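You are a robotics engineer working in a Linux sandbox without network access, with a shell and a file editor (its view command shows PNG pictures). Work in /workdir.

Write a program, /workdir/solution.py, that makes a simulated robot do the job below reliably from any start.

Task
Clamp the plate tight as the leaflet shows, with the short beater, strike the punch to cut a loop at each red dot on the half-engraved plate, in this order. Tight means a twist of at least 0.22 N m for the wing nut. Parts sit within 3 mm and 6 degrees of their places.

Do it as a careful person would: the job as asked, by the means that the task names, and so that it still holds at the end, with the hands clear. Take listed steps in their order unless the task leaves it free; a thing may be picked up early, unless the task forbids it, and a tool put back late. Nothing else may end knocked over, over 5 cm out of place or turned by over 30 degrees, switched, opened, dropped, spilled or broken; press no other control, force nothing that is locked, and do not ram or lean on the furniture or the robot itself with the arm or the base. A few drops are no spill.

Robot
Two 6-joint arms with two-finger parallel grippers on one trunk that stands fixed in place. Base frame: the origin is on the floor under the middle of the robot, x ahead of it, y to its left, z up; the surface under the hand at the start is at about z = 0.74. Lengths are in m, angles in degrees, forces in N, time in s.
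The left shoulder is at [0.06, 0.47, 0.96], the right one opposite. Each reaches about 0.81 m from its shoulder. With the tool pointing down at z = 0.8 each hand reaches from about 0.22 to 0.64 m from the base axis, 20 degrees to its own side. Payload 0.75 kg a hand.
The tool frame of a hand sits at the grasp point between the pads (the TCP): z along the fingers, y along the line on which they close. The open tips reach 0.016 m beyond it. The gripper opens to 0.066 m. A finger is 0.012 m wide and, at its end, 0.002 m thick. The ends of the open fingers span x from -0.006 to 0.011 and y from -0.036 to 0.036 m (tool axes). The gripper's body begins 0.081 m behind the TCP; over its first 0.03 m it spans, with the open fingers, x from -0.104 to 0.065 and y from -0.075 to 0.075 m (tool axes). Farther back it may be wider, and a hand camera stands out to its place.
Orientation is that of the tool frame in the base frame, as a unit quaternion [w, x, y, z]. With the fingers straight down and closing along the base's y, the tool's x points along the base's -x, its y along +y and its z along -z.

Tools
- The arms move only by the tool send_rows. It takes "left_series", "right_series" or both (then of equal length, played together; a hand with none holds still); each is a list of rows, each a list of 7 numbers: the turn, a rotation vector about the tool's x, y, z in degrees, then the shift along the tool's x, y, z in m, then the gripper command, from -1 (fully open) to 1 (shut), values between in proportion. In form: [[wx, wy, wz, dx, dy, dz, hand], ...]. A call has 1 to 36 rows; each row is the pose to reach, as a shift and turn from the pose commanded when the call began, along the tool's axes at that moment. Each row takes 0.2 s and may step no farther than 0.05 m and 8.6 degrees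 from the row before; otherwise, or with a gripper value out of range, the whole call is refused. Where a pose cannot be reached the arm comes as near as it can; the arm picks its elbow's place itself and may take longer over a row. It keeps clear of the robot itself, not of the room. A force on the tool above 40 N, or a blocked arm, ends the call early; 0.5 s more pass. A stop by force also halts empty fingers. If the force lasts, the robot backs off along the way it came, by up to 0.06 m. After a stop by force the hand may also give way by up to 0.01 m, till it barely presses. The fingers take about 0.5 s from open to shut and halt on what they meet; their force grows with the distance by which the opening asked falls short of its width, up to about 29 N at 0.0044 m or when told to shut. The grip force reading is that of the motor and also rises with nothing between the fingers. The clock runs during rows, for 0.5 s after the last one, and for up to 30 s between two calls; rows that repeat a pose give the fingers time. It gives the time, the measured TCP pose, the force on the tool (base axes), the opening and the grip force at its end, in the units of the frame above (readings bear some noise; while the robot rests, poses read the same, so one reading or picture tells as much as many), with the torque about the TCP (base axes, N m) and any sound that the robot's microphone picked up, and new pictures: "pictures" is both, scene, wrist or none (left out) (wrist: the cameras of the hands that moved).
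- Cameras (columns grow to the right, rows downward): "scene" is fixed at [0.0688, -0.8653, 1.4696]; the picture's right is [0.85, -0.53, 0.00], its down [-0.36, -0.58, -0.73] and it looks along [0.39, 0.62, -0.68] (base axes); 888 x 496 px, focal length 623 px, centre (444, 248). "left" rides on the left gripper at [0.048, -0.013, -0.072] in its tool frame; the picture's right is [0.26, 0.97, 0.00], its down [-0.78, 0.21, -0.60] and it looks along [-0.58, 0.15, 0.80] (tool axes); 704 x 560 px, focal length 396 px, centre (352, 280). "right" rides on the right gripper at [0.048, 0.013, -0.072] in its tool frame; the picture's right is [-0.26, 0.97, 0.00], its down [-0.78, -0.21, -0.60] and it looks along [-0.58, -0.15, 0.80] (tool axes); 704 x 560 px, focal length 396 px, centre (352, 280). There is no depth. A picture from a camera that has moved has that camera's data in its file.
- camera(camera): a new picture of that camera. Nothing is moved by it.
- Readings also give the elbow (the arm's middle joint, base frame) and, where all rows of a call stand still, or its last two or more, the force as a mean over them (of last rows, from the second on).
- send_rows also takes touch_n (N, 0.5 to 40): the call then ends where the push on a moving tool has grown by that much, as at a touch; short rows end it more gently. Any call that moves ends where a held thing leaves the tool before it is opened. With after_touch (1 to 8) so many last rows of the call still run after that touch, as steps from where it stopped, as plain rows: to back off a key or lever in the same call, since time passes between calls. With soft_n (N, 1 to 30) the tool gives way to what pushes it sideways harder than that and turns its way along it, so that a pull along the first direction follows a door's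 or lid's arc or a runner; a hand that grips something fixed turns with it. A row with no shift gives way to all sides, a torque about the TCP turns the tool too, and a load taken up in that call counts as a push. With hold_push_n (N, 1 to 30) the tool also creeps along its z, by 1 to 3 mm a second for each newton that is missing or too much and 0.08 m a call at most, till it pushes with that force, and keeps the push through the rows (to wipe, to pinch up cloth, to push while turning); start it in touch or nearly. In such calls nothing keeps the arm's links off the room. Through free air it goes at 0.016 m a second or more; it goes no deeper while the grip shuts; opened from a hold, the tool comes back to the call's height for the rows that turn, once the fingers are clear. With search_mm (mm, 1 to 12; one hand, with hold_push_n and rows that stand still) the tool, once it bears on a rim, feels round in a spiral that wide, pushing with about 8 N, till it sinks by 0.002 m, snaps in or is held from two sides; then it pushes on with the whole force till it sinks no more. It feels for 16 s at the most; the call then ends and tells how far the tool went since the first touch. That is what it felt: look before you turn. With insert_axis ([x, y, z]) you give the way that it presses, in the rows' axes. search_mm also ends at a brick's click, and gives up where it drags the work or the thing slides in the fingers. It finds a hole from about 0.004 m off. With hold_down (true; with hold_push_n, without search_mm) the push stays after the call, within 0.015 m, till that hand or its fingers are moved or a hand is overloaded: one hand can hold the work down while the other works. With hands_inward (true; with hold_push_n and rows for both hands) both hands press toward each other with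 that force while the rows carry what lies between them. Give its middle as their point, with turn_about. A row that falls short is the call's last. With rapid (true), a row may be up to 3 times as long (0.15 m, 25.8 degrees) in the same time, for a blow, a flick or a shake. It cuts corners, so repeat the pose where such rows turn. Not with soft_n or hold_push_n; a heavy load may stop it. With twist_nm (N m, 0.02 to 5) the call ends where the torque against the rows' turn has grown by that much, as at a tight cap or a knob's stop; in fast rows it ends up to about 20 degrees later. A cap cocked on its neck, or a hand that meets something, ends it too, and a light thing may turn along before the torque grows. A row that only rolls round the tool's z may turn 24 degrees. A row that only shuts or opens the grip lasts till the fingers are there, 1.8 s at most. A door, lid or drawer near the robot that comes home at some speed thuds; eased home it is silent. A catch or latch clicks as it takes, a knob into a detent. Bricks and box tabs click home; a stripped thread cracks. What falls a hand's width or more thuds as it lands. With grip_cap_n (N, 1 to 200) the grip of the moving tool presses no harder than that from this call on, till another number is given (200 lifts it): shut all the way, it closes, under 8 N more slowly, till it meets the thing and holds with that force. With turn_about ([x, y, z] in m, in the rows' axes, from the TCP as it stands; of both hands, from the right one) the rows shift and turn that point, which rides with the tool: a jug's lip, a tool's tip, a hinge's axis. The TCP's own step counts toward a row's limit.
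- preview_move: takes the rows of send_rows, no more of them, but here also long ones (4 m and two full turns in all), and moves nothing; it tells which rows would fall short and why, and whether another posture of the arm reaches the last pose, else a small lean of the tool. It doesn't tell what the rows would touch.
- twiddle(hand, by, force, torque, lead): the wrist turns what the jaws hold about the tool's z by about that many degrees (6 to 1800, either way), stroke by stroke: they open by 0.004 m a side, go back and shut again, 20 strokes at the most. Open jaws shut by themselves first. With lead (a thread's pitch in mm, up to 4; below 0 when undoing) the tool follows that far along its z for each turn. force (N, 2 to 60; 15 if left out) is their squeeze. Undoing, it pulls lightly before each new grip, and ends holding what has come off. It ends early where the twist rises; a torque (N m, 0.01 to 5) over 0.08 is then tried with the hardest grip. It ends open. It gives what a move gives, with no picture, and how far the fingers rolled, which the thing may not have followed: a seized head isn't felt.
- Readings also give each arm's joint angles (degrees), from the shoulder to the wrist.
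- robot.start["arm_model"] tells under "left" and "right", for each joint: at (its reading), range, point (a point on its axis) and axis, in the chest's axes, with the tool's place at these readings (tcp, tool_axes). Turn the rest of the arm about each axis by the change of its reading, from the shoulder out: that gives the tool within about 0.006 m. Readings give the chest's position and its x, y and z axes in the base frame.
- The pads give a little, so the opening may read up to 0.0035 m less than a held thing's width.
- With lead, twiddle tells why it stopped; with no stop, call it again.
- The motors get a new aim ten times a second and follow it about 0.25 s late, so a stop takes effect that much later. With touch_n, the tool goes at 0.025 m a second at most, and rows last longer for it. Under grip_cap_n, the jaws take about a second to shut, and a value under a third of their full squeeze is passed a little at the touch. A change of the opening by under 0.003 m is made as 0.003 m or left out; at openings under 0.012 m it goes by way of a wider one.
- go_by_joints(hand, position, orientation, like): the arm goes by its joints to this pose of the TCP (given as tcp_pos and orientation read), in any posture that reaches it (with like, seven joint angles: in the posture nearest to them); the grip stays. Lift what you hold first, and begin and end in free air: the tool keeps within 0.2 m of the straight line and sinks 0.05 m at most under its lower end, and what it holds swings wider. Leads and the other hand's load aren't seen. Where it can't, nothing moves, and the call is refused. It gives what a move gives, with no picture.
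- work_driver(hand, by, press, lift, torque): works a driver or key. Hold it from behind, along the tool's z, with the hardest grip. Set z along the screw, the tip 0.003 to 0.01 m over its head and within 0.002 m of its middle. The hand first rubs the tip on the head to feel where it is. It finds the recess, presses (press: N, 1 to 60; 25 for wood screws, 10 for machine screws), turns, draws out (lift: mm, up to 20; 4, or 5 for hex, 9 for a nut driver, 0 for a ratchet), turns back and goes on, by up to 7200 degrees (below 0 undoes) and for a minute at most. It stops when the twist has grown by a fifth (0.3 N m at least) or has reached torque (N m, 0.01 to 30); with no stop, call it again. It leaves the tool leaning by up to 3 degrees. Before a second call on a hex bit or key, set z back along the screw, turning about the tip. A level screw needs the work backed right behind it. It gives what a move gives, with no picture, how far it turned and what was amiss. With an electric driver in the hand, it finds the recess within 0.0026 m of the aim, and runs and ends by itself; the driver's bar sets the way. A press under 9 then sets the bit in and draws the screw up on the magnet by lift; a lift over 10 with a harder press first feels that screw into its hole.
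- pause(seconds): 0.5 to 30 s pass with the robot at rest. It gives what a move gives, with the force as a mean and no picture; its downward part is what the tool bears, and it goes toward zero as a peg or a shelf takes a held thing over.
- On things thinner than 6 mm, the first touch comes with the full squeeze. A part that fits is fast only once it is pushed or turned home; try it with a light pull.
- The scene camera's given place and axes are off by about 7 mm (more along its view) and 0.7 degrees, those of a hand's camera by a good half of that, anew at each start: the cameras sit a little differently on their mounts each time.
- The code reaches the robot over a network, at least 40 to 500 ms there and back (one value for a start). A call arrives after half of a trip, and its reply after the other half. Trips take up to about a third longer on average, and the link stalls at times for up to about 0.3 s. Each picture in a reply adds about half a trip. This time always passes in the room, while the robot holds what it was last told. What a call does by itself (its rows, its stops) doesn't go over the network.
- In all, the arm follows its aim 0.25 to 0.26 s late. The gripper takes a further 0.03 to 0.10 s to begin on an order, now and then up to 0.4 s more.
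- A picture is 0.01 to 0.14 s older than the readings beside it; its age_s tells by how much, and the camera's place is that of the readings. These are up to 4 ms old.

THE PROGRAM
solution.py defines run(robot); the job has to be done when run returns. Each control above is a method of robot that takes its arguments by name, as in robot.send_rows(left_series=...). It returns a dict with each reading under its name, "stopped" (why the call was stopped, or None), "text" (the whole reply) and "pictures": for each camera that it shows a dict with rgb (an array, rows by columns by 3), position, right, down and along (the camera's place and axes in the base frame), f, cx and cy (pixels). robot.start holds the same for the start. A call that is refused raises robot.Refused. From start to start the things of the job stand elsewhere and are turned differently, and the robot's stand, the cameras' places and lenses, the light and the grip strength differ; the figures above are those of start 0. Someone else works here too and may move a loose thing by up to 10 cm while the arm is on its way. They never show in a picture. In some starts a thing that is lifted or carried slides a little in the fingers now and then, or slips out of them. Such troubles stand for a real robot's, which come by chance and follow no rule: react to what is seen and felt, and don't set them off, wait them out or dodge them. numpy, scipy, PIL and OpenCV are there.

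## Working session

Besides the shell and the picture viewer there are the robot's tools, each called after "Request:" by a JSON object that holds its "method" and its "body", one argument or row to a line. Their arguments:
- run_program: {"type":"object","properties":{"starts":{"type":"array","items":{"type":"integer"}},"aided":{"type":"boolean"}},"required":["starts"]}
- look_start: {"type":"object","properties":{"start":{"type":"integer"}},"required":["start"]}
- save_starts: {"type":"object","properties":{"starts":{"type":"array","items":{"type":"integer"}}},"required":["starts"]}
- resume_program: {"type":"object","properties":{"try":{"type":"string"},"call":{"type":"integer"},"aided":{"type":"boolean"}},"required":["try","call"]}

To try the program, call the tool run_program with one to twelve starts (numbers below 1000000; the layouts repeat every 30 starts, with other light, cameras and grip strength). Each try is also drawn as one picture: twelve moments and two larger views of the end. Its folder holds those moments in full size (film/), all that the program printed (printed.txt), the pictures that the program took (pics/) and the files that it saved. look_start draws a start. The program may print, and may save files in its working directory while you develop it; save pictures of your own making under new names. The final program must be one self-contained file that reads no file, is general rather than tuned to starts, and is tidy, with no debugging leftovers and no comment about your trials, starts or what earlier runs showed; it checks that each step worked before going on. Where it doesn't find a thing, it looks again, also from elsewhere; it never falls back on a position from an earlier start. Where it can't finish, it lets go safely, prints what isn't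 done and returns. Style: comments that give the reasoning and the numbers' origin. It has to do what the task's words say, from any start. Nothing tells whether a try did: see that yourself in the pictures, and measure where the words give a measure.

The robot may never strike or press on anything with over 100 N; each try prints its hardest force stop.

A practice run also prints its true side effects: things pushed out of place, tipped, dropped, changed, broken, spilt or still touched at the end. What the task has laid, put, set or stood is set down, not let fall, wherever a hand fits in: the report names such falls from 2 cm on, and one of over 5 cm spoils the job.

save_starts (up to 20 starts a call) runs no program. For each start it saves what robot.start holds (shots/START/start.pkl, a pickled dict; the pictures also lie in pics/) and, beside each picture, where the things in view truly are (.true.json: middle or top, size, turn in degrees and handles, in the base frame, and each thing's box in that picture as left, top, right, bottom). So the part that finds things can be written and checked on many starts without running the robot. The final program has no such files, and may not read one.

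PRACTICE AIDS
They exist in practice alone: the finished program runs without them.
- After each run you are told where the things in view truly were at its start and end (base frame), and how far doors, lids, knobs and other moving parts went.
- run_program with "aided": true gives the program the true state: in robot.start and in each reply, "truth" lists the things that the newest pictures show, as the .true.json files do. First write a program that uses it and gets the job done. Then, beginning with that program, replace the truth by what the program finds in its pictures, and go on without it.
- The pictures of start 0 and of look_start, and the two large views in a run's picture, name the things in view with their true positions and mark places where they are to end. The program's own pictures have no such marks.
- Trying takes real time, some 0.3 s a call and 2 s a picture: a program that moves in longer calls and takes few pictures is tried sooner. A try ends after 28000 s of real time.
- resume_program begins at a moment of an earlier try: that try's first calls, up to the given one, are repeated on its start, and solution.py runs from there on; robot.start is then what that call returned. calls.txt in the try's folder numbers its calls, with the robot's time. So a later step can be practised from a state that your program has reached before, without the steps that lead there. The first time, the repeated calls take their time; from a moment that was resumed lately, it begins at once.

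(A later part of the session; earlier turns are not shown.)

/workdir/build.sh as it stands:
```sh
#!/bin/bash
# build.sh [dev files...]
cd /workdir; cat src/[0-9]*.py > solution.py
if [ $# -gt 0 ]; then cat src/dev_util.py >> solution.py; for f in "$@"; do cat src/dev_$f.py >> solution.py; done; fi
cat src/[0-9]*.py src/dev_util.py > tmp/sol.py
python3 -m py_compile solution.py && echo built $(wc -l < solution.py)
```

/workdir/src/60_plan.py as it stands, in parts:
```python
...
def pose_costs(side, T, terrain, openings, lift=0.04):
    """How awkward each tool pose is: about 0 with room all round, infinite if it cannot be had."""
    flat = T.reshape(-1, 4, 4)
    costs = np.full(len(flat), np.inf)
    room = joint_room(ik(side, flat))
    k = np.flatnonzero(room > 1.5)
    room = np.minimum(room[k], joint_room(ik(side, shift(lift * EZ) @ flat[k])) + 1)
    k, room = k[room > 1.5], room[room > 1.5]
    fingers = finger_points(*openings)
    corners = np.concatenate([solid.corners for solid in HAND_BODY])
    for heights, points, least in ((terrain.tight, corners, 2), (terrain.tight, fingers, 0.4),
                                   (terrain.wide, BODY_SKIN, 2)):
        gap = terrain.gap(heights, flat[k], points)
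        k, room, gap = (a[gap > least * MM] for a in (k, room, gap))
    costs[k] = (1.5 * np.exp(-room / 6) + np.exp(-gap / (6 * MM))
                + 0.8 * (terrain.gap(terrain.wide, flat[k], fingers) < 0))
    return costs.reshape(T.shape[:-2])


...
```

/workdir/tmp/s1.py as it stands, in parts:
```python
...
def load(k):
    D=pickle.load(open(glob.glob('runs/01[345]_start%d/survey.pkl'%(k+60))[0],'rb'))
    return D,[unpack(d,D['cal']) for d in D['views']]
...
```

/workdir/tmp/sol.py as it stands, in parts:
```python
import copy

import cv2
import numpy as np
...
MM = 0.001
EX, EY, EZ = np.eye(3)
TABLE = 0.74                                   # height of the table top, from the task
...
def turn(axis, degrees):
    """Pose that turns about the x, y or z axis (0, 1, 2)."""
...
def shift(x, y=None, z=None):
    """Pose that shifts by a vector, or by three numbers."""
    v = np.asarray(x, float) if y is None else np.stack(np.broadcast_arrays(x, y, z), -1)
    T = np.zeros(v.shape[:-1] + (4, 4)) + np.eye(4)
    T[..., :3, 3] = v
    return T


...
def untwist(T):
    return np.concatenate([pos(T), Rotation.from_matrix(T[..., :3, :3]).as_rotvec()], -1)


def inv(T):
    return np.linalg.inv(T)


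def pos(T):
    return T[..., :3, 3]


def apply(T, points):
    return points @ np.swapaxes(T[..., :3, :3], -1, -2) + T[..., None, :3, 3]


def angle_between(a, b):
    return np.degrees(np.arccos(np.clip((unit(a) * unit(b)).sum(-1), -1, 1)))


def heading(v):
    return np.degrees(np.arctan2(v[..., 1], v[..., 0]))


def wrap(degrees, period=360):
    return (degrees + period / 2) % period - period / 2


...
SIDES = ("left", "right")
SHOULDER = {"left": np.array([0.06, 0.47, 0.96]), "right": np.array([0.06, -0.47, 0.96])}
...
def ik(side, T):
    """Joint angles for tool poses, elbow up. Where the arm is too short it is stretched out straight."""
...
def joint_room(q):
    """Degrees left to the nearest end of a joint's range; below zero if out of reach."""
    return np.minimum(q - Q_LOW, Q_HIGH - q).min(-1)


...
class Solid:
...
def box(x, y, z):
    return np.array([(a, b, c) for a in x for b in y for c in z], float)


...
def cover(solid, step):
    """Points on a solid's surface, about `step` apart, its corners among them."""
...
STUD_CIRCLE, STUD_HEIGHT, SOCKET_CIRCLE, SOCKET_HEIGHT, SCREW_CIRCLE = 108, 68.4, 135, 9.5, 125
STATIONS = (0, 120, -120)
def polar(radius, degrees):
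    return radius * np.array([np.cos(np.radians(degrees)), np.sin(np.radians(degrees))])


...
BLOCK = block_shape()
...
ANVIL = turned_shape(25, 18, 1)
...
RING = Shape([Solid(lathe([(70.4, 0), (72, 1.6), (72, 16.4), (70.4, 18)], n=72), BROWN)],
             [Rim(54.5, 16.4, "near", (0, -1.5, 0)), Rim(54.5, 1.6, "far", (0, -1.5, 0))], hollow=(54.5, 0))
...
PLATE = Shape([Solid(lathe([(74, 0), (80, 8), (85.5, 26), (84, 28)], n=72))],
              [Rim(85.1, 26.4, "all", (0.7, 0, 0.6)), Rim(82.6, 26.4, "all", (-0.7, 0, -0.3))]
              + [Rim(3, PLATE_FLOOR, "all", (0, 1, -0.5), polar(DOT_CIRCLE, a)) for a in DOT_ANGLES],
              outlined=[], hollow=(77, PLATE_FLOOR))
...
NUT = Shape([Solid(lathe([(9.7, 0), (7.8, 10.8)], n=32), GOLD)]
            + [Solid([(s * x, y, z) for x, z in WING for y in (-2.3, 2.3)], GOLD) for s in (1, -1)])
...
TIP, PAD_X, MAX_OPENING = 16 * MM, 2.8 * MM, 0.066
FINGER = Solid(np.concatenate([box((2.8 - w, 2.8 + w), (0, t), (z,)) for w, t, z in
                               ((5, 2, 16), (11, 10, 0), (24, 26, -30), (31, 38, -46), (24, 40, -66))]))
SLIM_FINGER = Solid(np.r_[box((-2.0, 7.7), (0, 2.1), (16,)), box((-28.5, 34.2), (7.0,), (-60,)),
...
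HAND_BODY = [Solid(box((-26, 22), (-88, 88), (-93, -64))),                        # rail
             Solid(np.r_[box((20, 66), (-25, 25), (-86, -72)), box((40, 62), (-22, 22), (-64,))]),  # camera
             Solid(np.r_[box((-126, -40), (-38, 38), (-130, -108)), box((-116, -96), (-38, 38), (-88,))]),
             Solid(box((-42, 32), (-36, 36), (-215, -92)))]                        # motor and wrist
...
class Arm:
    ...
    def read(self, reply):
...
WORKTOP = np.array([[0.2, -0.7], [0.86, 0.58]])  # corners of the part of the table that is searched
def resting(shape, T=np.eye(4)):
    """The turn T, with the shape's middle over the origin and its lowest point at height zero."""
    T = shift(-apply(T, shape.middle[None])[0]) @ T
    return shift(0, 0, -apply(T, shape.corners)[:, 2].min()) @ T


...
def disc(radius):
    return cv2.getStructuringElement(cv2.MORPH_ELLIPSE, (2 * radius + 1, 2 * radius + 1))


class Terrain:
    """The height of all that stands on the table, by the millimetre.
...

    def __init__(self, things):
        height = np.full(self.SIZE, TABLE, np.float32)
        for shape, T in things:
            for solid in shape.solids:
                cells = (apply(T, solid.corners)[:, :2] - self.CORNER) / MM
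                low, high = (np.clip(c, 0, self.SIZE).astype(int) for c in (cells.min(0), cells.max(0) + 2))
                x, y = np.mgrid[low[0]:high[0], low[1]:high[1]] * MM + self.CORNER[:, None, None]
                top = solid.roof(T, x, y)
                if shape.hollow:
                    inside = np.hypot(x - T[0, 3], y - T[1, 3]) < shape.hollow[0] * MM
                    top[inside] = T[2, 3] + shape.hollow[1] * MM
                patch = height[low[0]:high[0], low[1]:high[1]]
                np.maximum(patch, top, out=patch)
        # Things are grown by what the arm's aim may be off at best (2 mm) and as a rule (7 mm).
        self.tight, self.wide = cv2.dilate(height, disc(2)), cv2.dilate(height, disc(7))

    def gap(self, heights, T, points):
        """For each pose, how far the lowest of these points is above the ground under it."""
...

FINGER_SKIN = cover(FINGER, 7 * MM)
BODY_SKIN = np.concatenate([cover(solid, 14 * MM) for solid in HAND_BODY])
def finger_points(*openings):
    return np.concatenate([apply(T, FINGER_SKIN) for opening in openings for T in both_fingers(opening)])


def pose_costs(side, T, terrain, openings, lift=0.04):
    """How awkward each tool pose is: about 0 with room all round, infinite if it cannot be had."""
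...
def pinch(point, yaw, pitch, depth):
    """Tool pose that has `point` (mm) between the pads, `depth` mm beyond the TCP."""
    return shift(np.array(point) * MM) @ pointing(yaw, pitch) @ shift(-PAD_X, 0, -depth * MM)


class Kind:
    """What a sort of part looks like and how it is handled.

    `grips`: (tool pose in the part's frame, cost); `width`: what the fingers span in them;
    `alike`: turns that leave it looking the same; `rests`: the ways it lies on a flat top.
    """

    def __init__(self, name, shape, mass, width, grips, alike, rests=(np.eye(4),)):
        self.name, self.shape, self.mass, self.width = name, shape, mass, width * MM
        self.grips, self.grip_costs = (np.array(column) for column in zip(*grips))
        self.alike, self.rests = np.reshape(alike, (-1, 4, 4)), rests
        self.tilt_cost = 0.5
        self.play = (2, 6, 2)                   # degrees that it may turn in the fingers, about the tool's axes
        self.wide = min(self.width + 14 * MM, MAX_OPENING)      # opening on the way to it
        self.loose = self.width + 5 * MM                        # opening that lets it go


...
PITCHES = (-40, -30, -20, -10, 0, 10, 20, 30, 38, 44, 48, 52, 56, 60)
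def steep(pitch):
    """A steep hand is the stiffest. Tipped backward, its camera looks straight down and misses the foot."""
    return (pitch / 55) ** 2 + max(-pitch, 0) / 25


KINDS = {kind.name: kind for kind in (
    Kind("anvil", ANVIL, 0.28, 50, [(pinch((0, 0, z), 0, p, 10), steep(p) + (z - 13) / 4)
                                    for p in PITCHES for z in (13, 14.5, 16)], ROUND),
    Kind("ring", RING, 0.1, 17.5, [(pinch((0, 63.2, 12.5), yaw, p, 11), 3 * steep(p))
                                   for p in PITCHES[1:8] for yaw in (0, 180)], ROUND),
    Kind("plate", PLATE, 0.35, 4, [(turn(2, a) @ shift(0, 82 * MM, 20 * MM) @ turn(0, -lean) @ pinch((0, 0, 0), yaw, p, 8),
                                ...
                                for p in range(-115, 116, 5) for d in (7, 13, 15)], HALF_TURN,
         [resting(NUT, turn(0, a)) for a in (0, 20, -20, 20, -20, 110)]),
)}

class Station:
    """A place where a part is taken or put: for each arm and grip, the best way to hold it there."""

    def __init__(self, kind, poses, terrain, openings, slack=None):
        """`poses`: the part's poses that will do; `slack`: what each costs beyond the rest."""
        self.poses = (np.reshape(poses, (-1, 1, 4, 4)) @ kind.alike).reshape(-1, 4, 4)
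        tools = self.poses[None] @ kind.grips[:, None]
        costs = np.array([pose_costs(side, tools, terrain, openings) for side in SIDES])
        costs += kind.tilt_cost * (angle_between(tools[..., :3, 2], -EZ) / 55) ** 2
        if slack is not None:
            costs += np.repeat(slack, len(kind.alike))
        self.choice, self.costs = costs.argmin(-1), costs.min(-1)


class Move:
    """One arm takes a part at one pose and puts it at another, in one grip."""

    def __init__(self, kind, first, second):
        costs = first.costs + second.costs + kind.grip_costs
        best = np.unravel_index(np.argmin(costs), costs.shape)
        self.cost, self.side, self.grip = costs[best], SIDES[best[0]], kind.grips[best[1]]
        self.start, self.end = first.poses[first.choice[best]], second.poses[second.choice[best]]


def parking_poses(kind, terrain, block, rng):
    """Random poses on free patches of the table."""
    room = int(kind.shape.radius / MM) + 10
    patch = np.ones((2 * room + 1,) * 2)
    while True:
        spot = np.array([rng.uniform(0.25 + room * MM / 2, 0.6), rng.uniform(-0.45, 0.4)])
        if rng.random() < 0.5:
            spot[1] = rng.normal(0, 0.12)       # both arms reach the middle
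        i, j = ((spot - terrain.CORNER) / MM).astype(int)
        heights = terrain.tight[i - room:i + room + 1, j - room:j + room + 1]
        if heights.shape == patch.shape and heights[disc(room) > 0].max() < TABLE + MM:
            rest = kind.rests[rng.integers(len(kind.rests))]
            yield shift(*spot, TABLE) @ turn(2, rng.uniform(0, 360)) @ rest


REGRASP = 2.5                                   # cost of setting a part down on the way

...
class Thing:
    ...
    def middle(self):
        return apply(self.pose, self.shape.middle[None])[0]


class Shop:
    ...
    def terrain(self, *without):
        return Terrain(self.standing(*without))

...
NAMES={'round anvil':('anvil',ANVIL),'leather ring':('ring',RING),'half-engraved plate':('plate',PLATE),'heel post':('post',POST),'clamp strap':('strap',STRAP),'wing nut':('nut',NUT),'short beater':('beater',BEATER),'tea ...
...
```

```bash
cd /workdir; cp -r src old/src_s3; python3 - <<'E'
import re
p='src/60_plan.py'; s=open(p).read()
a=s.index('class Kind:'); b=s.index('ROUND = ')
s=s[:a]+'''def settling(shape, lean=0, rest=np.eye(4)):
    """A part that is put down leaning about x rocks on its lowest edge into a rest: both poses."""
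    put, settled = resting(shape, turn(0, lean) @ rest), resting(shape, rest)
    edge = shape.corners[apply(put, shape.corners)[:, 2] < 0.1 * MM].mean(0)
    return put, shift(apply(put - settled, edge[None])[0] * [1, 1, 0]) @ settled


class Kind:
    """How a sort of part is handled.

    `grips`: (tool pose in the part's frame, cost); `width`: what the fingers span in them;
    `alike`: turns that leave it looking the same; `rests`: the ways to put it on the table.
    """

    def __init__(self, name, shape, mass, width, grips, alike, rests=None):
        self.name, self.shape, self.mass, self.width = name, shape, mass, width * MM
        self.grips, self.grip_costs = (np.array(column) for column in zip(*grips))
        self.alike, self.rests = np.reshape(alike, (-1, 4, 4)), rests or [settling(shape)]
        self.play = (2, 6, 2)                   # degrees that it may turn in the fingers, about the tool's axes
        self.wide = min(self.width + 14 * MM, MAX_OPENING)      # opening on the way to it
        self.loose = self.width + 5 * MM                        # opening that lets it go
        self.exact = True

    def rough(self, pose):
        """Grips for a part that no hand can take squarely: the open fingers straddle it askew,
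        and turn it as they shut. That is good enough to bring it nearer."""
        foot = shift(*apply(pose, self.shape.middle[None])[0, :2], apply(pose, self.shape.corners)[:, 2].min())
        lying = inv(foot) @ pose
        closing = (lying @ self.alike[:, None] @ self.grips[::3])[..., :3, 1].reshape(-1, 3)
        grips = []
        for yaw in range(0, 360, 6):
            askew = np.degrees(np.arccos(min(abs(closing[:, :2] @ polar(1, yaw + 90)).max(), 1)))
            grips += [(inv(lying) @ pinch((*polar(along, yaw), z), yaw, p, 15),
                       steep(p) + (askew / 45) ** 2 + (along / 12) ** 2 + (z - 5) / 3)
                      for p in PITCHES[4:] for along in (0, -5, -10) for z in (5, 6.5)]
        rough = Kind(self.name, self.shape, self.mass, 8, grips, np.eye(4), [(lying, lying)])
        rough.wide, rough.loose, rough.exact = MAX_OPENING, MAX_OPENING, False
        return rough


'''+s[b:]
s=s.replace('''         [resting(NUT, turn(0, a)) for a in (0, 20, -20, 20, -20, 110)]),''','''         [settling(NUT, a) for a in (0, 20, -20, 28, -28)] + 2 * [settling(NUT, 0, turn(0, 110))]),''')
a=s.index('class Station:')
s=s[:a]+'''class Station:
    """A place where a part is taken or put: for each arm and grip, the best way to hold it there."""

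    def __init__(self, kind, poses, terrain, openings, slack=None):
        """`poses`: the part's poses that will do; `slack`: what each costs beyond the rest."""
        self.poses = (np.reshape(poses, (-1, 1, 4, 4)) @ kind.alike).reshape(-1, 4, 4)
        tools = self.poses[None] @ kind.grips[:, None]
        costs = np.array([pose_costs(side, tools, terrain, openings) for side in SIDES])
        costs += 0.5 * (angle_between(tools[..., :3, 2], -EZ) / 55) ** 2
        if slack is not None:
            costs += np.repeat(slack, len(kind.alike))
        self.choice, self.costs = costs.argmin(-1), costs.min(-1)
        self.least = (self.costs + kind.grip_costs).min()
        self.settle = None                      # on the table: how the part moves once it is let go


class Move:
    """One arm takes a part at one pose and puts it at another, in one grip."""

    def __init__(self, kind, first, second):
        costs = first.costs + second.costs + kind.grip_costs
        best = np.unravel_index(np.argmin(costs), costs.shape)
        self.cost, self.side, self.grip = costs[best], SIDES[best[0]], kind.grips[best[1]]
        self.start, self.end = first.poses[first.choice[best]], second.poses[second.choice[best]]
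        self.kind, self.settle = kind, second.settle


def parking_stations(kind, terrain, rng, low=(0.26, -0.45), high=(0.6, 0.4)):
    """Random free patches of the table, each as a place to put a part and a place to take it from."""
    room = int(kind.shape.radius / MM) + 16     # a finger still fits beside its neighbours
    patch = disc(room) > 0
    for _ in range(20000):
        spot = rng.uniform(low, high)
        if rng.random() < 0.4:
            spot[1] = rng.normal(0, 0.12)       # both arms reach the middle
        i, j = ((spot - terrain.CORNER) / MM).astype(int)
        heights = terrain.tight[i - room:i + room + 1, j - room:j + room + 1]
        if (heights.shape == patch.shape and spot[0] - kind.shape.radius > WORKTOP[0, 0] + 0.03
                and heights[patch].max() < TABLE + MM):
            site = shift(*spot, TABLE) @ turn(2, rng.uniform(0, 360))
            put, settled = site @ np.array(kind.rests[rng.integers(len(kind.rests))])
            station = Station(kind, put, terrain, (kind.width, kind.loose))
            station.settle, station.settled = settled @ inv(put), settled
            if np.isfinite(station.least):
                yield station


REGRASP = 2.5                                   # cost of setting a part down on the way


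def plan_move(kind, start, goal, terrain, rng):
    """The first move of the cheapest chain that brings a part from one station to another."""
    best = Move(kind, start, goal)
    cost, stops = best.cost, []
    for put in parking_stations(kind, terrain, rng):
        if cost < start.least + goal.least + REGRASP + 0.03 * len(stops) or len(stops) >= 250:
            break
        put.again = Station(kind, put.settled, terrain, (kind.width, kind.wide))
        put.reach, put.rest = Move(kind, start, put), Move(kind, put.again, goal).cost + REGRASP
        chains = [(put, put.rest)]
        for other in stops:
            chains += [(a, (a.again.costs + b.costs + kind.grip_costs).min() + REGRASP + b.rest)
                       for a, b in ((put, other), (other, put))]
        for first, rest in chains:
            if first.reach.cost + rest < cost:
                best, cost = first.reach, first.reach.cost + rest
        stops.append(put)
    best.total, best.searched = cost, len(stops)
    return best if np.isfinite(cost) else None


def plan_fetch(kind, pose, terrain, with_part, rng):
    """A move in a rough grip that brings a part to a patch where the right or left hand has it easy."""
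    kind = kind.rough(pose)
    start = Station(kind, pose, with_part, (kind.wide,))
    if not np.isfinite(start.least):
        return None
    # Only the best few grips are tried at the patches.
    keep = np.argsort((start.costs + kind.grip_costs).min(0))[:12]
    kind.grips, kind.grip_costs = kind.grips[keep], kind.grip_costs[keep]
    start = Station(kind, pose, with_part, (kind.wide,))
    moves = []
    for put in itertools.islice(parking_stations(kind, terrain, rng), 80):
        move = Move(kind, start, put)
        reach = np.linalg.norm((pos(move.end) - SHOULDER[move.side])[:2])
        move.cost += (3 * np.linalg.norm(pos(move.end) - pos(pose)) + 20 * max(reach - 0.5, 0)
                      + abs(wrap(heading(untwist(move.end @ inv(pose))[[5, 5]] * 0 + (move.end @ inv(pose))[:2, 0]))) / 200)
        moves.append(move)
    best = min(moves, key=lambda move: move.cost, default=None)
    return best if best and np.isfinite(best.cost) else None
'''
s=s.replace("abs(wrap(heading(untwist(move.end @ inv(pose))[[5, 5]] * 0 + (move.end @ inv(pose))[:2, 0]))) / 200","abs(heading((move.end @ inv(pose))[:3, 0])) / 200")
open(p,'w').write(s)
p='src/10_kin.py'; s=open(p).read(); s=s.replace('import copy\n','import copy\nimport itertools\n'); open(p,'w').write(s)
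E
cat > src/65_places.py <<'E'


# ----------------------------------------------------------------------------------------------
# The clamp as the leaflet shows it, in the block's frame and in the leaflet's order. Of three
# like parts the far one comes first, while the hand can still lean over the near places.
# ----------------------------------------------------------------------------------------------

class Place:
    """Where a part belongs. `entry`: how many mm over that it meets the rim or stud that guides it."""

    def __init__(self, name, station, radius, height, entry):
        self.name, self.entry = name, entry * MM
        self.pose = turn(2, station) @ shift(radius * MM, 0, height * MM)
        self.thing = None

    def choices(self):
        """The poses in which the part may be brought, and what each costs."""
        if self.name == "nut":
            return self.pose @ turn(2, np.arange(0, 180, 7.5)), None
        return self.pose, None


STRAP_TOP, NUT_LOOSE = 52, 59.3                 # mm; a nut slides down its stud that far by itself


def leaflet_places():
    return ([Place("anvil", 0, 0, 0, 5.3), Place("ring", 0, 0, 0, 4.7), Place("plate", 0, 0, 12, 6)]
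            + [Place("post", a, SOCKET_CIRCLE, 0, SOCKET_HEIGHT) for a in STATIONS]
            + [Place("strap", a, STUD_CIRCLE, 40, STUD_HEIGHT - 40) for a in STATIONS]
            + [Place("nut", a, STUD_CIRCLE, NUT_LOOSE + 1, STUD_HEIGHT - NUT_LOOSE - 1) for a in STATIONS])
E
./build.sh; cat > tmp/p3.py <<'E'
from sol import *
import sys,time
L=pickle.load(open('layouts.pkl','rb'))
SH={n:s for n,s in NAMES.values()}
for k in map(int,sys.argv[1:]):
    B=L[k]['block']; P=L[k]['parts']; out=[]
    fixed=[(BLOCK,B)]+[(SH[m],U) for m,U in P if m not in KINDS]
    for pl in leaflet_places():
        ter=Terrain(fixed); kd=KINDS[pl.name]; ps,sl=pl.choices()
        g=Station(kd,B@ps,ter,(kd.width,kd.loose),sl)
        c=g.costs+kd.grip_costs; i=np.unravel_index(c.argmin(),c.shape); T=g.poses[g.choice[i]]@kd.grips[i[1]]
        if g.least>1.2 or pl.name=='nut': out.append('%s%d %s c%.1f t%d n%d'%(pl.name,heading(pos(pl.pose)),SIDES[i[0]][0],g.least,angle_between(T[:3,2],-EZ),np.isfinite(c).sum()))
        fixed.append((kd.shape,B@pl.pose))
    print(k,' | '.join(out))
E
cd tmp; time python3 p3.py 0 1 3 6 8 14 15 19 24 26
```

```text
built 1691
0 post0 r c1.9 t38 n18 | nut0 r c0.2 t25 n133 | nut119 l c0.0 t5 n211 | nut-119 r c0.0 t0 n175
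1 post0 l cinf t40 n0 | strap0 r c2.0 t38 n108 | nut0 r c0.3 t35 n133 | nut119 l c0.0 t0 n196 | nut-119 r c0.0 t0 n190
3 post0 r c2.0 t38 n14 | nut0 r c0.2 t30 n77 | nut119 r c0.1 t15 n204 | nut-119 r c0.0 t0 n110
6 post0 r c3.6 t48 n3 | strap0 r c1.6 t30 n81 | nut0 r c0.3 t35 n83 | nut119 l c0.1 t10 n206 | nut-119 r c0.0 t0 n159
8 post0 l cinf t40 n0 | strap0 l c2.2 t52 n55 | nut0 l c0.4 t40 n90 | nut119 l c0.0 t0 n170 | nut-119 r c0.0 t10 n199
14 post0 l cinf t40 n0 | strap0 r c3.0 t52 n10 | nut0 r c0.5 t45 n86 | nut119 l c0.0 t5 n193 | nut-119 r c0.0 t5 n186
15 post0 l cinf t40 n0 | strap0 l c2.3 t44 n48 | nut0 l c0.4 t40 n87 | nut119 l c0.0 t0 n171 | nut-119 r c0.0 t10 n199
19 post0 r c3.9 t48 n2 | strap0 r c1.7 t30 n81 | nut0 r c0.3 t35 n74 | nut119 l c0.1 t15 n202 | nut-119 r c0.0 t0 n158
24 post0 l cinf t40 n0 | strap0 l c2.2 t52 n48 | nut0 l c0.4 t40 n87 | nut119 l c0.0 t0 n173 | nut-119 r c0.0 t10 n199
26 post0 l cinf t40 n0 | strap0 l c2.0 t48 n54 | nut0 l c0.4 t40 n89 | nut119 l c0.0 t0 n170 | nut-119 r c0.0 t10 n200
real	0m45.906s
user	0m36.374s
sys	0m9.555s
```

```bash
cd /workdir; python3 - <<'E'
p='src/20_shapes.py'; s=open(p).read()
s=s.replace('''FINGER = Solid(np.concatenate([box((2.8 - w, 2.8 + w), (0, t), (z,)) for w, t, z in
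                               ((5, 2, 16), (11, 10, 0), (24, 26, -30), (31, 38, -46), (24, 40, -66))]))''','''FINGER = Solid(np.concatenate([box((2.8 - w, 2.8 + w), y, (z,)) for w, y, z in (
    (5, (0, 2), 16), (11, (0, 10), 0), (24, (2, 26), -30), (31, (3, 38), -46), (24, (4, 40), -66))]))''')
open(p,'w').write(s)
p='src/60_plan.py'; s=open(p).read()
s=s.replace('def __init__(self, things):\n        height','def __init__(self, things, aim=2):\n        """`aim`: mm by which the hand may be off when it is lined up with care; else that is 7."""\n        height')
s=s.replace('''        # Things are grown by what the arm's aim may be off at best (2 mm) and as a rule (7 mm).
        self.tight, self.wide = cv2.dilate(height, disc(2)), cv2.dilate(height, disc(7))''','''        self.tight, self.wide = cv2.dilate(height, disc(aim)), cv2.dilate(height, disc(7))''')
s=s.replace("FINGER_SKIN = cover(FINGER, 7 * MM)","FINGER_SKIN = cover(FINGER, 5 * MM)")
open(p,'w').write(s)
p='src/65_places.py'; s=open(p).read()
s=s.replace('''        return self.pose, None
''','''        if self.name == "post":
            # The far one is reached only with the stud between the fingers and the hand close over
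            # the plate's rim. Half way in it is guided enough to be let go.
            rises, turns = np.repeat([0, 2.5, 5], 3), np.tile([0, 2.5, 5], 3)
            return self.pose @ shift(0, 0, rises * MM) @ turn(2, turns), rises / 8
        return self.pose, None
''')
open(p,'w').write(s)
E
./build.sh; cd tmp; sed -i 's/Terrain(fixed)/Terrain(fixed,1)/; s/t%d n%d/t%d y%d z%.1f n%d/; s/,np.isfinite(c).sum()))/,heading((inv(B)@T)[:3,2]),(inv(B@pl.pose)@g.poses[g.choice[i]])[2,3]*1e3,np.isfinite(c).sum()))/; s/g.least>1.2 or pl.name==.nut./g.least>1.2/' p3.py; time python3 p3.py 0 1 6 8 14 19 24; python3 -c "
from sol import *
print(len(FINGER_SKIN),len(BODY_SKIN))"
```

```text
built 1696
0 post0 r c1.6 t30 y10 z0.0 n24
1 post0 r c3.2 t44 y9 z0.0 n19 | strap0 r c2.0 t38 y0 z0.0 n108
6 post0 r c2.8 t44 y9 z2.5 n16 | strap0 r c1.6 t30 y0 z0.0 n81
8 post0 l c3.6 t48 y-9 z0.0 n7 | strap0 l c2.2 t52 y0 z0.0 n55
14 post0 l cinf t40 y180 z0.0 n0 | strap0 r c3.0 t52 y0 z0.0 n10
19 post0 r c2.9 t44 y9 z2.5 n14 | strap0 r c1.7 t30 y0 z0.0 n81
24 post0 l c4.0 t52 y-9 z0.0 n5 | strap0 l c2.2 t52 y0 z0.0 n48
580 595
real	0m49.074s
user	0m42.052s
sys	0m7.193s
```

```bash
cd /workdir/tmp; cat > p4.py <<'E'
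from sol import *
L=pickle.load(open('layouts.pkl','rb'))
B=L[14]['block']; print(pos(B),heading(B[:3,0]))
fixed=[(BLOCK,B),(PLATE,B@shift(0,0,.012))]
ter=Terrain(fixed,1)
for rise in (5,):
  for tilt in (48,52,56,60,64):
    o=[]
    for yaw in (5,7.5,10,12.5,15):
        T=(B@shift(.135,0,rise*MM)@pinch((0,0,36),yaw,tilt,12))[None]
        o.append('%5.1f %5.1f %5.1f %5.1f|'%(joint_room(ik('right',T))[0],joint_room(ik('right',shift(0,0,.04)@T))[0],ter.gap(ter.tight,T,finger_points(.018,.023))[0]*1e3,ter.gap(ter.wide,T,BODY_SKIN)[0]*1e3))
    print(rise,tilt,*o)
E
python3 p4.py
```

```text
[ 0.51 -0.01  0.77] -0.3701330189749423
5 48 -10.2  -8.8  12.0  26.9| -10.2  -8.8  12.0  26.9| -10.2  -8.8  12.0  26.9|  -6.1  -4.0 -23.3  24.2|  -2.9   0.2 -25.0  24.2|
5 52 -11.3  -8.8   8.4  20.1|  -8.0  -4.7   8.3  20.1|  -3.7  -0.1   8.1  20.1|  -1.2   2.5 -25.3  18.5|   0.6   4.3 -26.6  18.5|
5 56  -7.3  -3.0   4.8  13.4|  -3.6   0.6   4.7  13.4|  -1.1   3.0   4.7  13.4|   0.8   4.9 -27.2  12.7|   2.3   6.4 -28.2  12.7|
5 60  -4.7  -0.1   1.3   6.7|  -2.0   2.5   1.3   6.7|   0.1   4.5   1.3   6.7|   1.7   6.1 -29.1   6.7|   3.1   7.5 -29.8   6.7|
5 64  -3.7   1.1  -2.3   0.0|  -1.4   3.4  -2.3   0.0|   0.5   5.2 -22.3   0.0|   2.0   6.7 -31.1   0.0|   3.3   8.0 -31.5   0.0|
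```

```bash
cd /workdir; python3 - <<'E'
p='src/65_places.py'; s=open(p).read()
a=s.index('            rises, turns ='); b=s.index('        return self.pose, None')
s=s[:a]+'''            ways = [(rise, lean, spin) for rise, lean in ((0, 0), (2.5, 0), (5, 0), (5, 3), (5, -3))
                    for spin in (0, 2.5, 5)]
            rise, lean, spin = np.transpose(ways)
            return self.pose @ shift(0, 0, rise * MM) @ turn(0, lean) @ turn(2, spin), rise / 8 + abs(lean) / 3
'''+s[b:]
open(p,'w').write(s)
E
./build.sh; cd tmp; time python3 p3.py 14 15 26 8 23
```

```text
built 1698
14 post0 l cinf t40 y180 z0.0 n0 | strap0 r c3.0 t52 y0 z0.0 n10
15 post0 l c4.0 t52 y-9 z0.0 n6 | strap0 l c2.3 t44 y0 z0.0 n48
26 post0 l c3.7 t48 y-9 z0.0 n7 | strap0 l c2.0 t48 y0 z0.0 n54
8 post0 l c3.6 t48 y-9 z0.0 n7 | strap0 l c2.2 t52 y0 z0.0 n55
23 post0 l c3.5 t48 y-9 z0.0 n8 | strap0 l c2.1 t38 y0 z0.0 n60
real	0m42.240s
user	0m37.408s
sys	0m5.016s
```

```bash
cd /workdir; python3 - <<'E'
p='src/60_plan.py'; s=open(p).read()
s=s.replace('''    room = joint_room(ik(side, flat))
    k = np.flatnonzero(room > 1.5)
    room = np.minimum(room[k], joint_room(ik(side, shift(lift * EZ) @ flat[k])) + 1)
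''','''    # The last 4 degrees of the elbow are worth a millimetre or two, which `posture` makes up for.
    spare = np.array([0, 0, 4, 0, 0, 0])
    room = joint_room(ik(side, flat) + spare)
    k = np.flatnonzero(room > 1.5)
    room = np.minimum(room[k], joint_room(ik(side, shift(lift * EZ) @ flat[k]) + spare) + 1)
''')
s=s.replace("costs[k] = (1.5 * np.exp(-room / 6)","costs[k] = (2 * np.exp(-room / 7)")
open(p,'w').write(s)
p='src/65_places.py'; s=open(p).read()
a=s.index('            ways = '); b=s.index('        return self.pose, None')
s=s[:a]+'''            rises, spins = np.repeat([0, 2.5, 5], 3), np.tile([0, 2.5, 5], 3)
            return self.pose @ shift(0, 0, rises * MM) @ turn(2, spins), rises / 8
'''+s[b:]
open(p,'w').write(s)
E
./build.sh; cd tmp; time python3 p3.py 14 15 1
```

```text
built 1698
14 post0 l cinf t40 y180 z0.0 n0 | strap0 r c3.4 t52 y0 z0.0 n10
15 post0 l c4.3 t52 y-9 z0.0 n5 | strap0 l c2.5 t44 y0 z0.0 n48
1 post0 r c3.5 t48 y10 z0.0 n19 | strap0 r c2.3 t38 y0 z0.0 n110
real	0m20.340s
user	0m17.419s
sys	0m3.092s
```

```bash
cd /workdir/tmp; cat > p4.py <<'E'
from sol import *
L=pickle.load(open('layouts.pkl','rb'))
B=L[14]['block']; SH={n:s for n,s in NAMES.values()}
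fixed=[(BLOCK,B),(PLATE,B@shift(0,0,.012))]
ter=Terrain(fixed,1)
corners = np.concatenate([solid.corners for solid in HAND_BODY])
for rise in (5,):
  for tilt in (52,56,60):
    o=[]
    for yaw in (7.5,10,12.5):
        T=(B@shift(.135,0,rise*MM)@pinch((0,0,36),yaw,tilt,12))[None]
        o.append('%5.1f %5.1f %5.1f %5.1f %5.1f|'%(joint_room(ik('right',T)+[0,0,4,0,0,0])[0],ter.gap(ter.tight,T,corners)[0]*1e3,ter.gap(ter.tight,T,finger_points(.018,.023))[0]*1e3,ter.gap(ter.wide,T,BODY_SKIN)[0]*1e3,pose_costs('right',T,ter,(.018,.023))[0]))
    print(rise,tilt,*o)
pl=leaflet_places()[3]; ps,sl=pl.choices(); kd=KINDS['post']
for ter in (ter,Terrain(fixed+[(RING,B),(ANVIL,B)],1),Terrain(fixed+[(SH[m],U) for m,U in L[14]['parts'] if m not in KINDS],1)):
  g=Station(kd,B@ps,ter,(kd.width,kd.loose),sl); print(g.least)
print([(m,pos(U)) for m,U in L[14]['parts'] if m not in KINDS])
E
python3 p4.py
```

```text
5 52  -8.0  20.1   8.3  20.1   inf|  -3.7  20.1   8.1  20.1   inf|  -1.2  20.1 -25.3  18.5   inf|
5 56  -3.6  13.4   4.7  13.4   inf|  -1.1  13.4   4.7  13.4   inf|   0.8  13.4 -27.2  12.7   inf|
5 60  -2.0   6.7   1.3   6.7   inf|   0.1   6.7   1.3   6.7   inf|   1.7   6.7 -29.1   6.7   inf|
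inf
inf
inf
[('beater', array([ 0.5 , -0.42,  0.74])), ('leaflet', array([ 0.73, -0.03,  0.74])), ('punch', array([0.71, 0.38, 0.75])), ('stand', array([0.71, 0.38, 0.74]))]
```

```bash
cd /workdir/tmp; python3 - <<'E'
import pickle
s=pickle.load(open('../shots/0/start.pkl','rb'))
for side in ('left','right'):
    m=s['arm_model'][side]
    print([ (j['range']) for j in (m['joints'] if 'joints' in m else m)] if True else '')
E
python3 - <<'E'
from sol import *
L=pickle.load(open('layouts.pkl','rb'))
B=L[14]['block']
for tilt in (52,56,60):
    print([ik('right',B@shift(.135,0,5*MM)@pinch((0,0,36),yaw,tilt,12)).round(1) for yaw in (7.5,10)])
E
```

```text
[array([ 46.3,  77. ,  17.9, -41.5,  48.6,  56.9]), array([ 45.7,  72.7,  26.6, -42.6,  43.3,  57.9])]
[array([ 46.8,  72.6,  29.2, -51.7,  42.4,  68. ]), array([ 46.2,  70.1,  34.2, -52.6,  38.5,  68.2])]
[array([ 47.3,  71. ,  34.9, -61.7,  39.4,  78. ]), array([ 46.7,  68.9,  39.1, -63.3,  35.7,  78.9])]Traceback (most recent call last):
  File "<stdin>", line 5, in <module>
TypeError: string indices must be integers, not 'str'
```

```bash
cd /workdir/tmp; python3 - <<'E'
import pickle
s=pickle.load(open('../shots/0/start.pkl','rb'))
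m=s['arm_model']['right']
for k,v in m.items(): print(k,str(v)[:700])
E
```

```text
at [17.45, -1.23, 0.0, 79.94, -0.06, 101.87, 17.33]
range [[-175.0, 175.0], [-104.0, 70.0], [0.0, 0.0], [2.0, 178.0], [-175.0, 175.0], [-105.0, 126.0], [-175.0, 175.0]]
point [[0.06, -0.47, -0.048], [0.06, -0.47, 0.0], [0.06, -0.47, 0.0], [0.1107, -0.4541, 0.3012], [0.2978, -0.3953, 0.3404], [0.3913, -0.3659, 0.3599], [0.3903, -0.3663, 0.2552]]
axis [[0.0, 0.0, 1.0], [-0.2998, 0.954, 0.0], [0.0, 0.0, 0.0], [-0.2998, 0.954, 0.0], [0.9355, 0.294, 0.1958], [-0.2996, 0.9541, -0.0011], [-0.0094, -0.0041, -0.9999]]
slides [False, False, False, False, False, False, False]
tcp [0.3895, -0.3667, 0.1602]
tool_axes [[-1.0, -0.001, 0.0086], [-0.0011, 1.0, -0.0041], [-0.0086, -0.0041, -1.0]]
```

```bash
cd /workdir; python3 - <<'E'
p='src/60_plan.py'; s=open(p).read()
s=s.replace('''    # The last 4 degrees of the elbow are worth a millimetre or two, which `posture` makes up for.
    spare = np.array([0, 0, 4, 0, 0, 0])
''','''    # At full stretch a degree of shoulder or elbow is worth under a millimetre, which `posture` makes up for.
    spare = np.array([0, -1.3, 4, 0, 0, 0])
''')
open(p,'w').write(s)
p='src/20_shapes.py'; s=open(p).read()
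s=s.replace("(24, (2, 26), -30), (31, (3, 38), -46), (24, (4, 40), -66)","(24, (3.5, 26), -30), (31, (5, 38), -46), (24, (7, 40), -66)")
open(p,'w').write(s)
E
./build.sh; cd tmp; time python3 p3.py 14 15 1
```

```text
built 1698
14 post0 l cinf t40 y180 z0.0 n0 | strap0 r c3.2 t52 y0 z0.0 n14
15 post0 l c3.9 t48 y-12 z0.0 n7 | strap0 l c2.4 t44 y0 z0.0 n54
1 post0 r c3.3 t44 y9 z0.0 n21 | strap0 r c2.2 t38 y0 z0.0 n119
real	0m27.047s
user	0m23.425s
sys	0m3.808s
```

```bash
cd /workdir/tmp; cat > p4.py <<'E'
from sol import *
L=pickle.load(open('layouts.pkl','rb'))
B=L[14]['block']; SH={n:s for n,s in NAMES.values()}
fixed=[(BLOCK,B),(PLATE,B@shift(0,0,.012))]
ter=Terrain(fixed,1)
for rise,lean in ((5,0),(5,-4),(5,4)):
  for tilt in (54,56,58,60):
    o=[]
    for yaw in (7.5,10,11.25,12.5,15,17.5):
        T=(B@shift(.135,0,rise*MM)@turn(0,lean)@pinch((0,0,36),yaw,tilt,12))[None]
        o.append('%5.1f %5.1f %5.1f|'%(ik('right',T)[0,1],ter.gap(ter.tight,T,finger_points(.018,.023))[0]*1e3,pose_costs('right',T,ter,(.018,.023))[0]))
    print(rise,lean,tilt,*o)
E
python3 p4.py
```

```text
5 0 54  74.1   6.5   inf|  71.1   6.0   inf|  70.0   6.0   inf|  69.1 -26.2   inf|  67.4 -27.4   inf|  66.1 -27.7   inf|
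5 0 56  72.6   4.8   inf|  70.1   4.3   inf|  69.1   4.3   inf|  68.2 -27.2   inf|  66.7 -28.2   inf|  65.5 -28.5   inf|
5 0 58  71.6   3.1   inf|  69.4   2.6   inf|  68.5   2.6   2.5|  67.6 -28.2   inf|  66.2 -29.0   inf|  65.0 -29.3   inf|
5 0 60  71.0   1.3   inf|  68.9   0.9   inf|  68.1   0.9   2.6|  67.3 -29.1   inf|  65.9 -29.8   inf|  64.7 -30.1   inf|
5 -4 54  80.7   5.0   inf|  78.1   4.5   inf|  75.2   4.4   inf|  73.4   4.3   inf|  70.9   4.5   inf|  69.0 -26.4   inf|
5 -4 56  81.3   3.0   inf|  74.6   2.7   inf|  73.0   2.6   inf|  71.7   2.7   inf|  69.6   2.8   inf|  67.9 -27.4   inf|
5 -4 58  76.7   1.1   inf|  73.0   0.8   inf|  71.6   0.8   inf|  70.5   0.9   inf|  68.6   1.1   2.6|  67.1 -28.4   inf|
5 -4 60  74.9  -0.8   inf|  71.9  -1.0   inf|  70.8  -0.9   inf|  69.7  -0.8   inf|  68.0  -0.7   inf|  66.6 -29.3   inf|
5 4 54  69.5 -25.9   inf|  67.7 -26.4   inf|  66.9 -27.2   inf|  66.2 -27.5   inf|  65.0 -27.5   inf|  64.0 -28.1   inf|
5 4 56  68.9 -26.8   inf|  67.2 -27.4   inf|  66.4 -28.0   inf|  65.8 -28.3   inf|  64.6 -28.4   inf|  63.6 -28.8   inf|
5 4 58  68.5 -19.9   inf|  66.9 -28.3   inf|  66.1 -28.8   inf|  65.5 -29.1   inf|  64.3 -29.2   inf|  63.4 -29.2   inf|
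5 4 60  68.3 -20.8   inf|  66.7 -29.3   inf|  66.0 -29.6   inf|  65.4 -29.6   inf|  64.2 -30.0   inf|  63.3 -30.0   inf|
```

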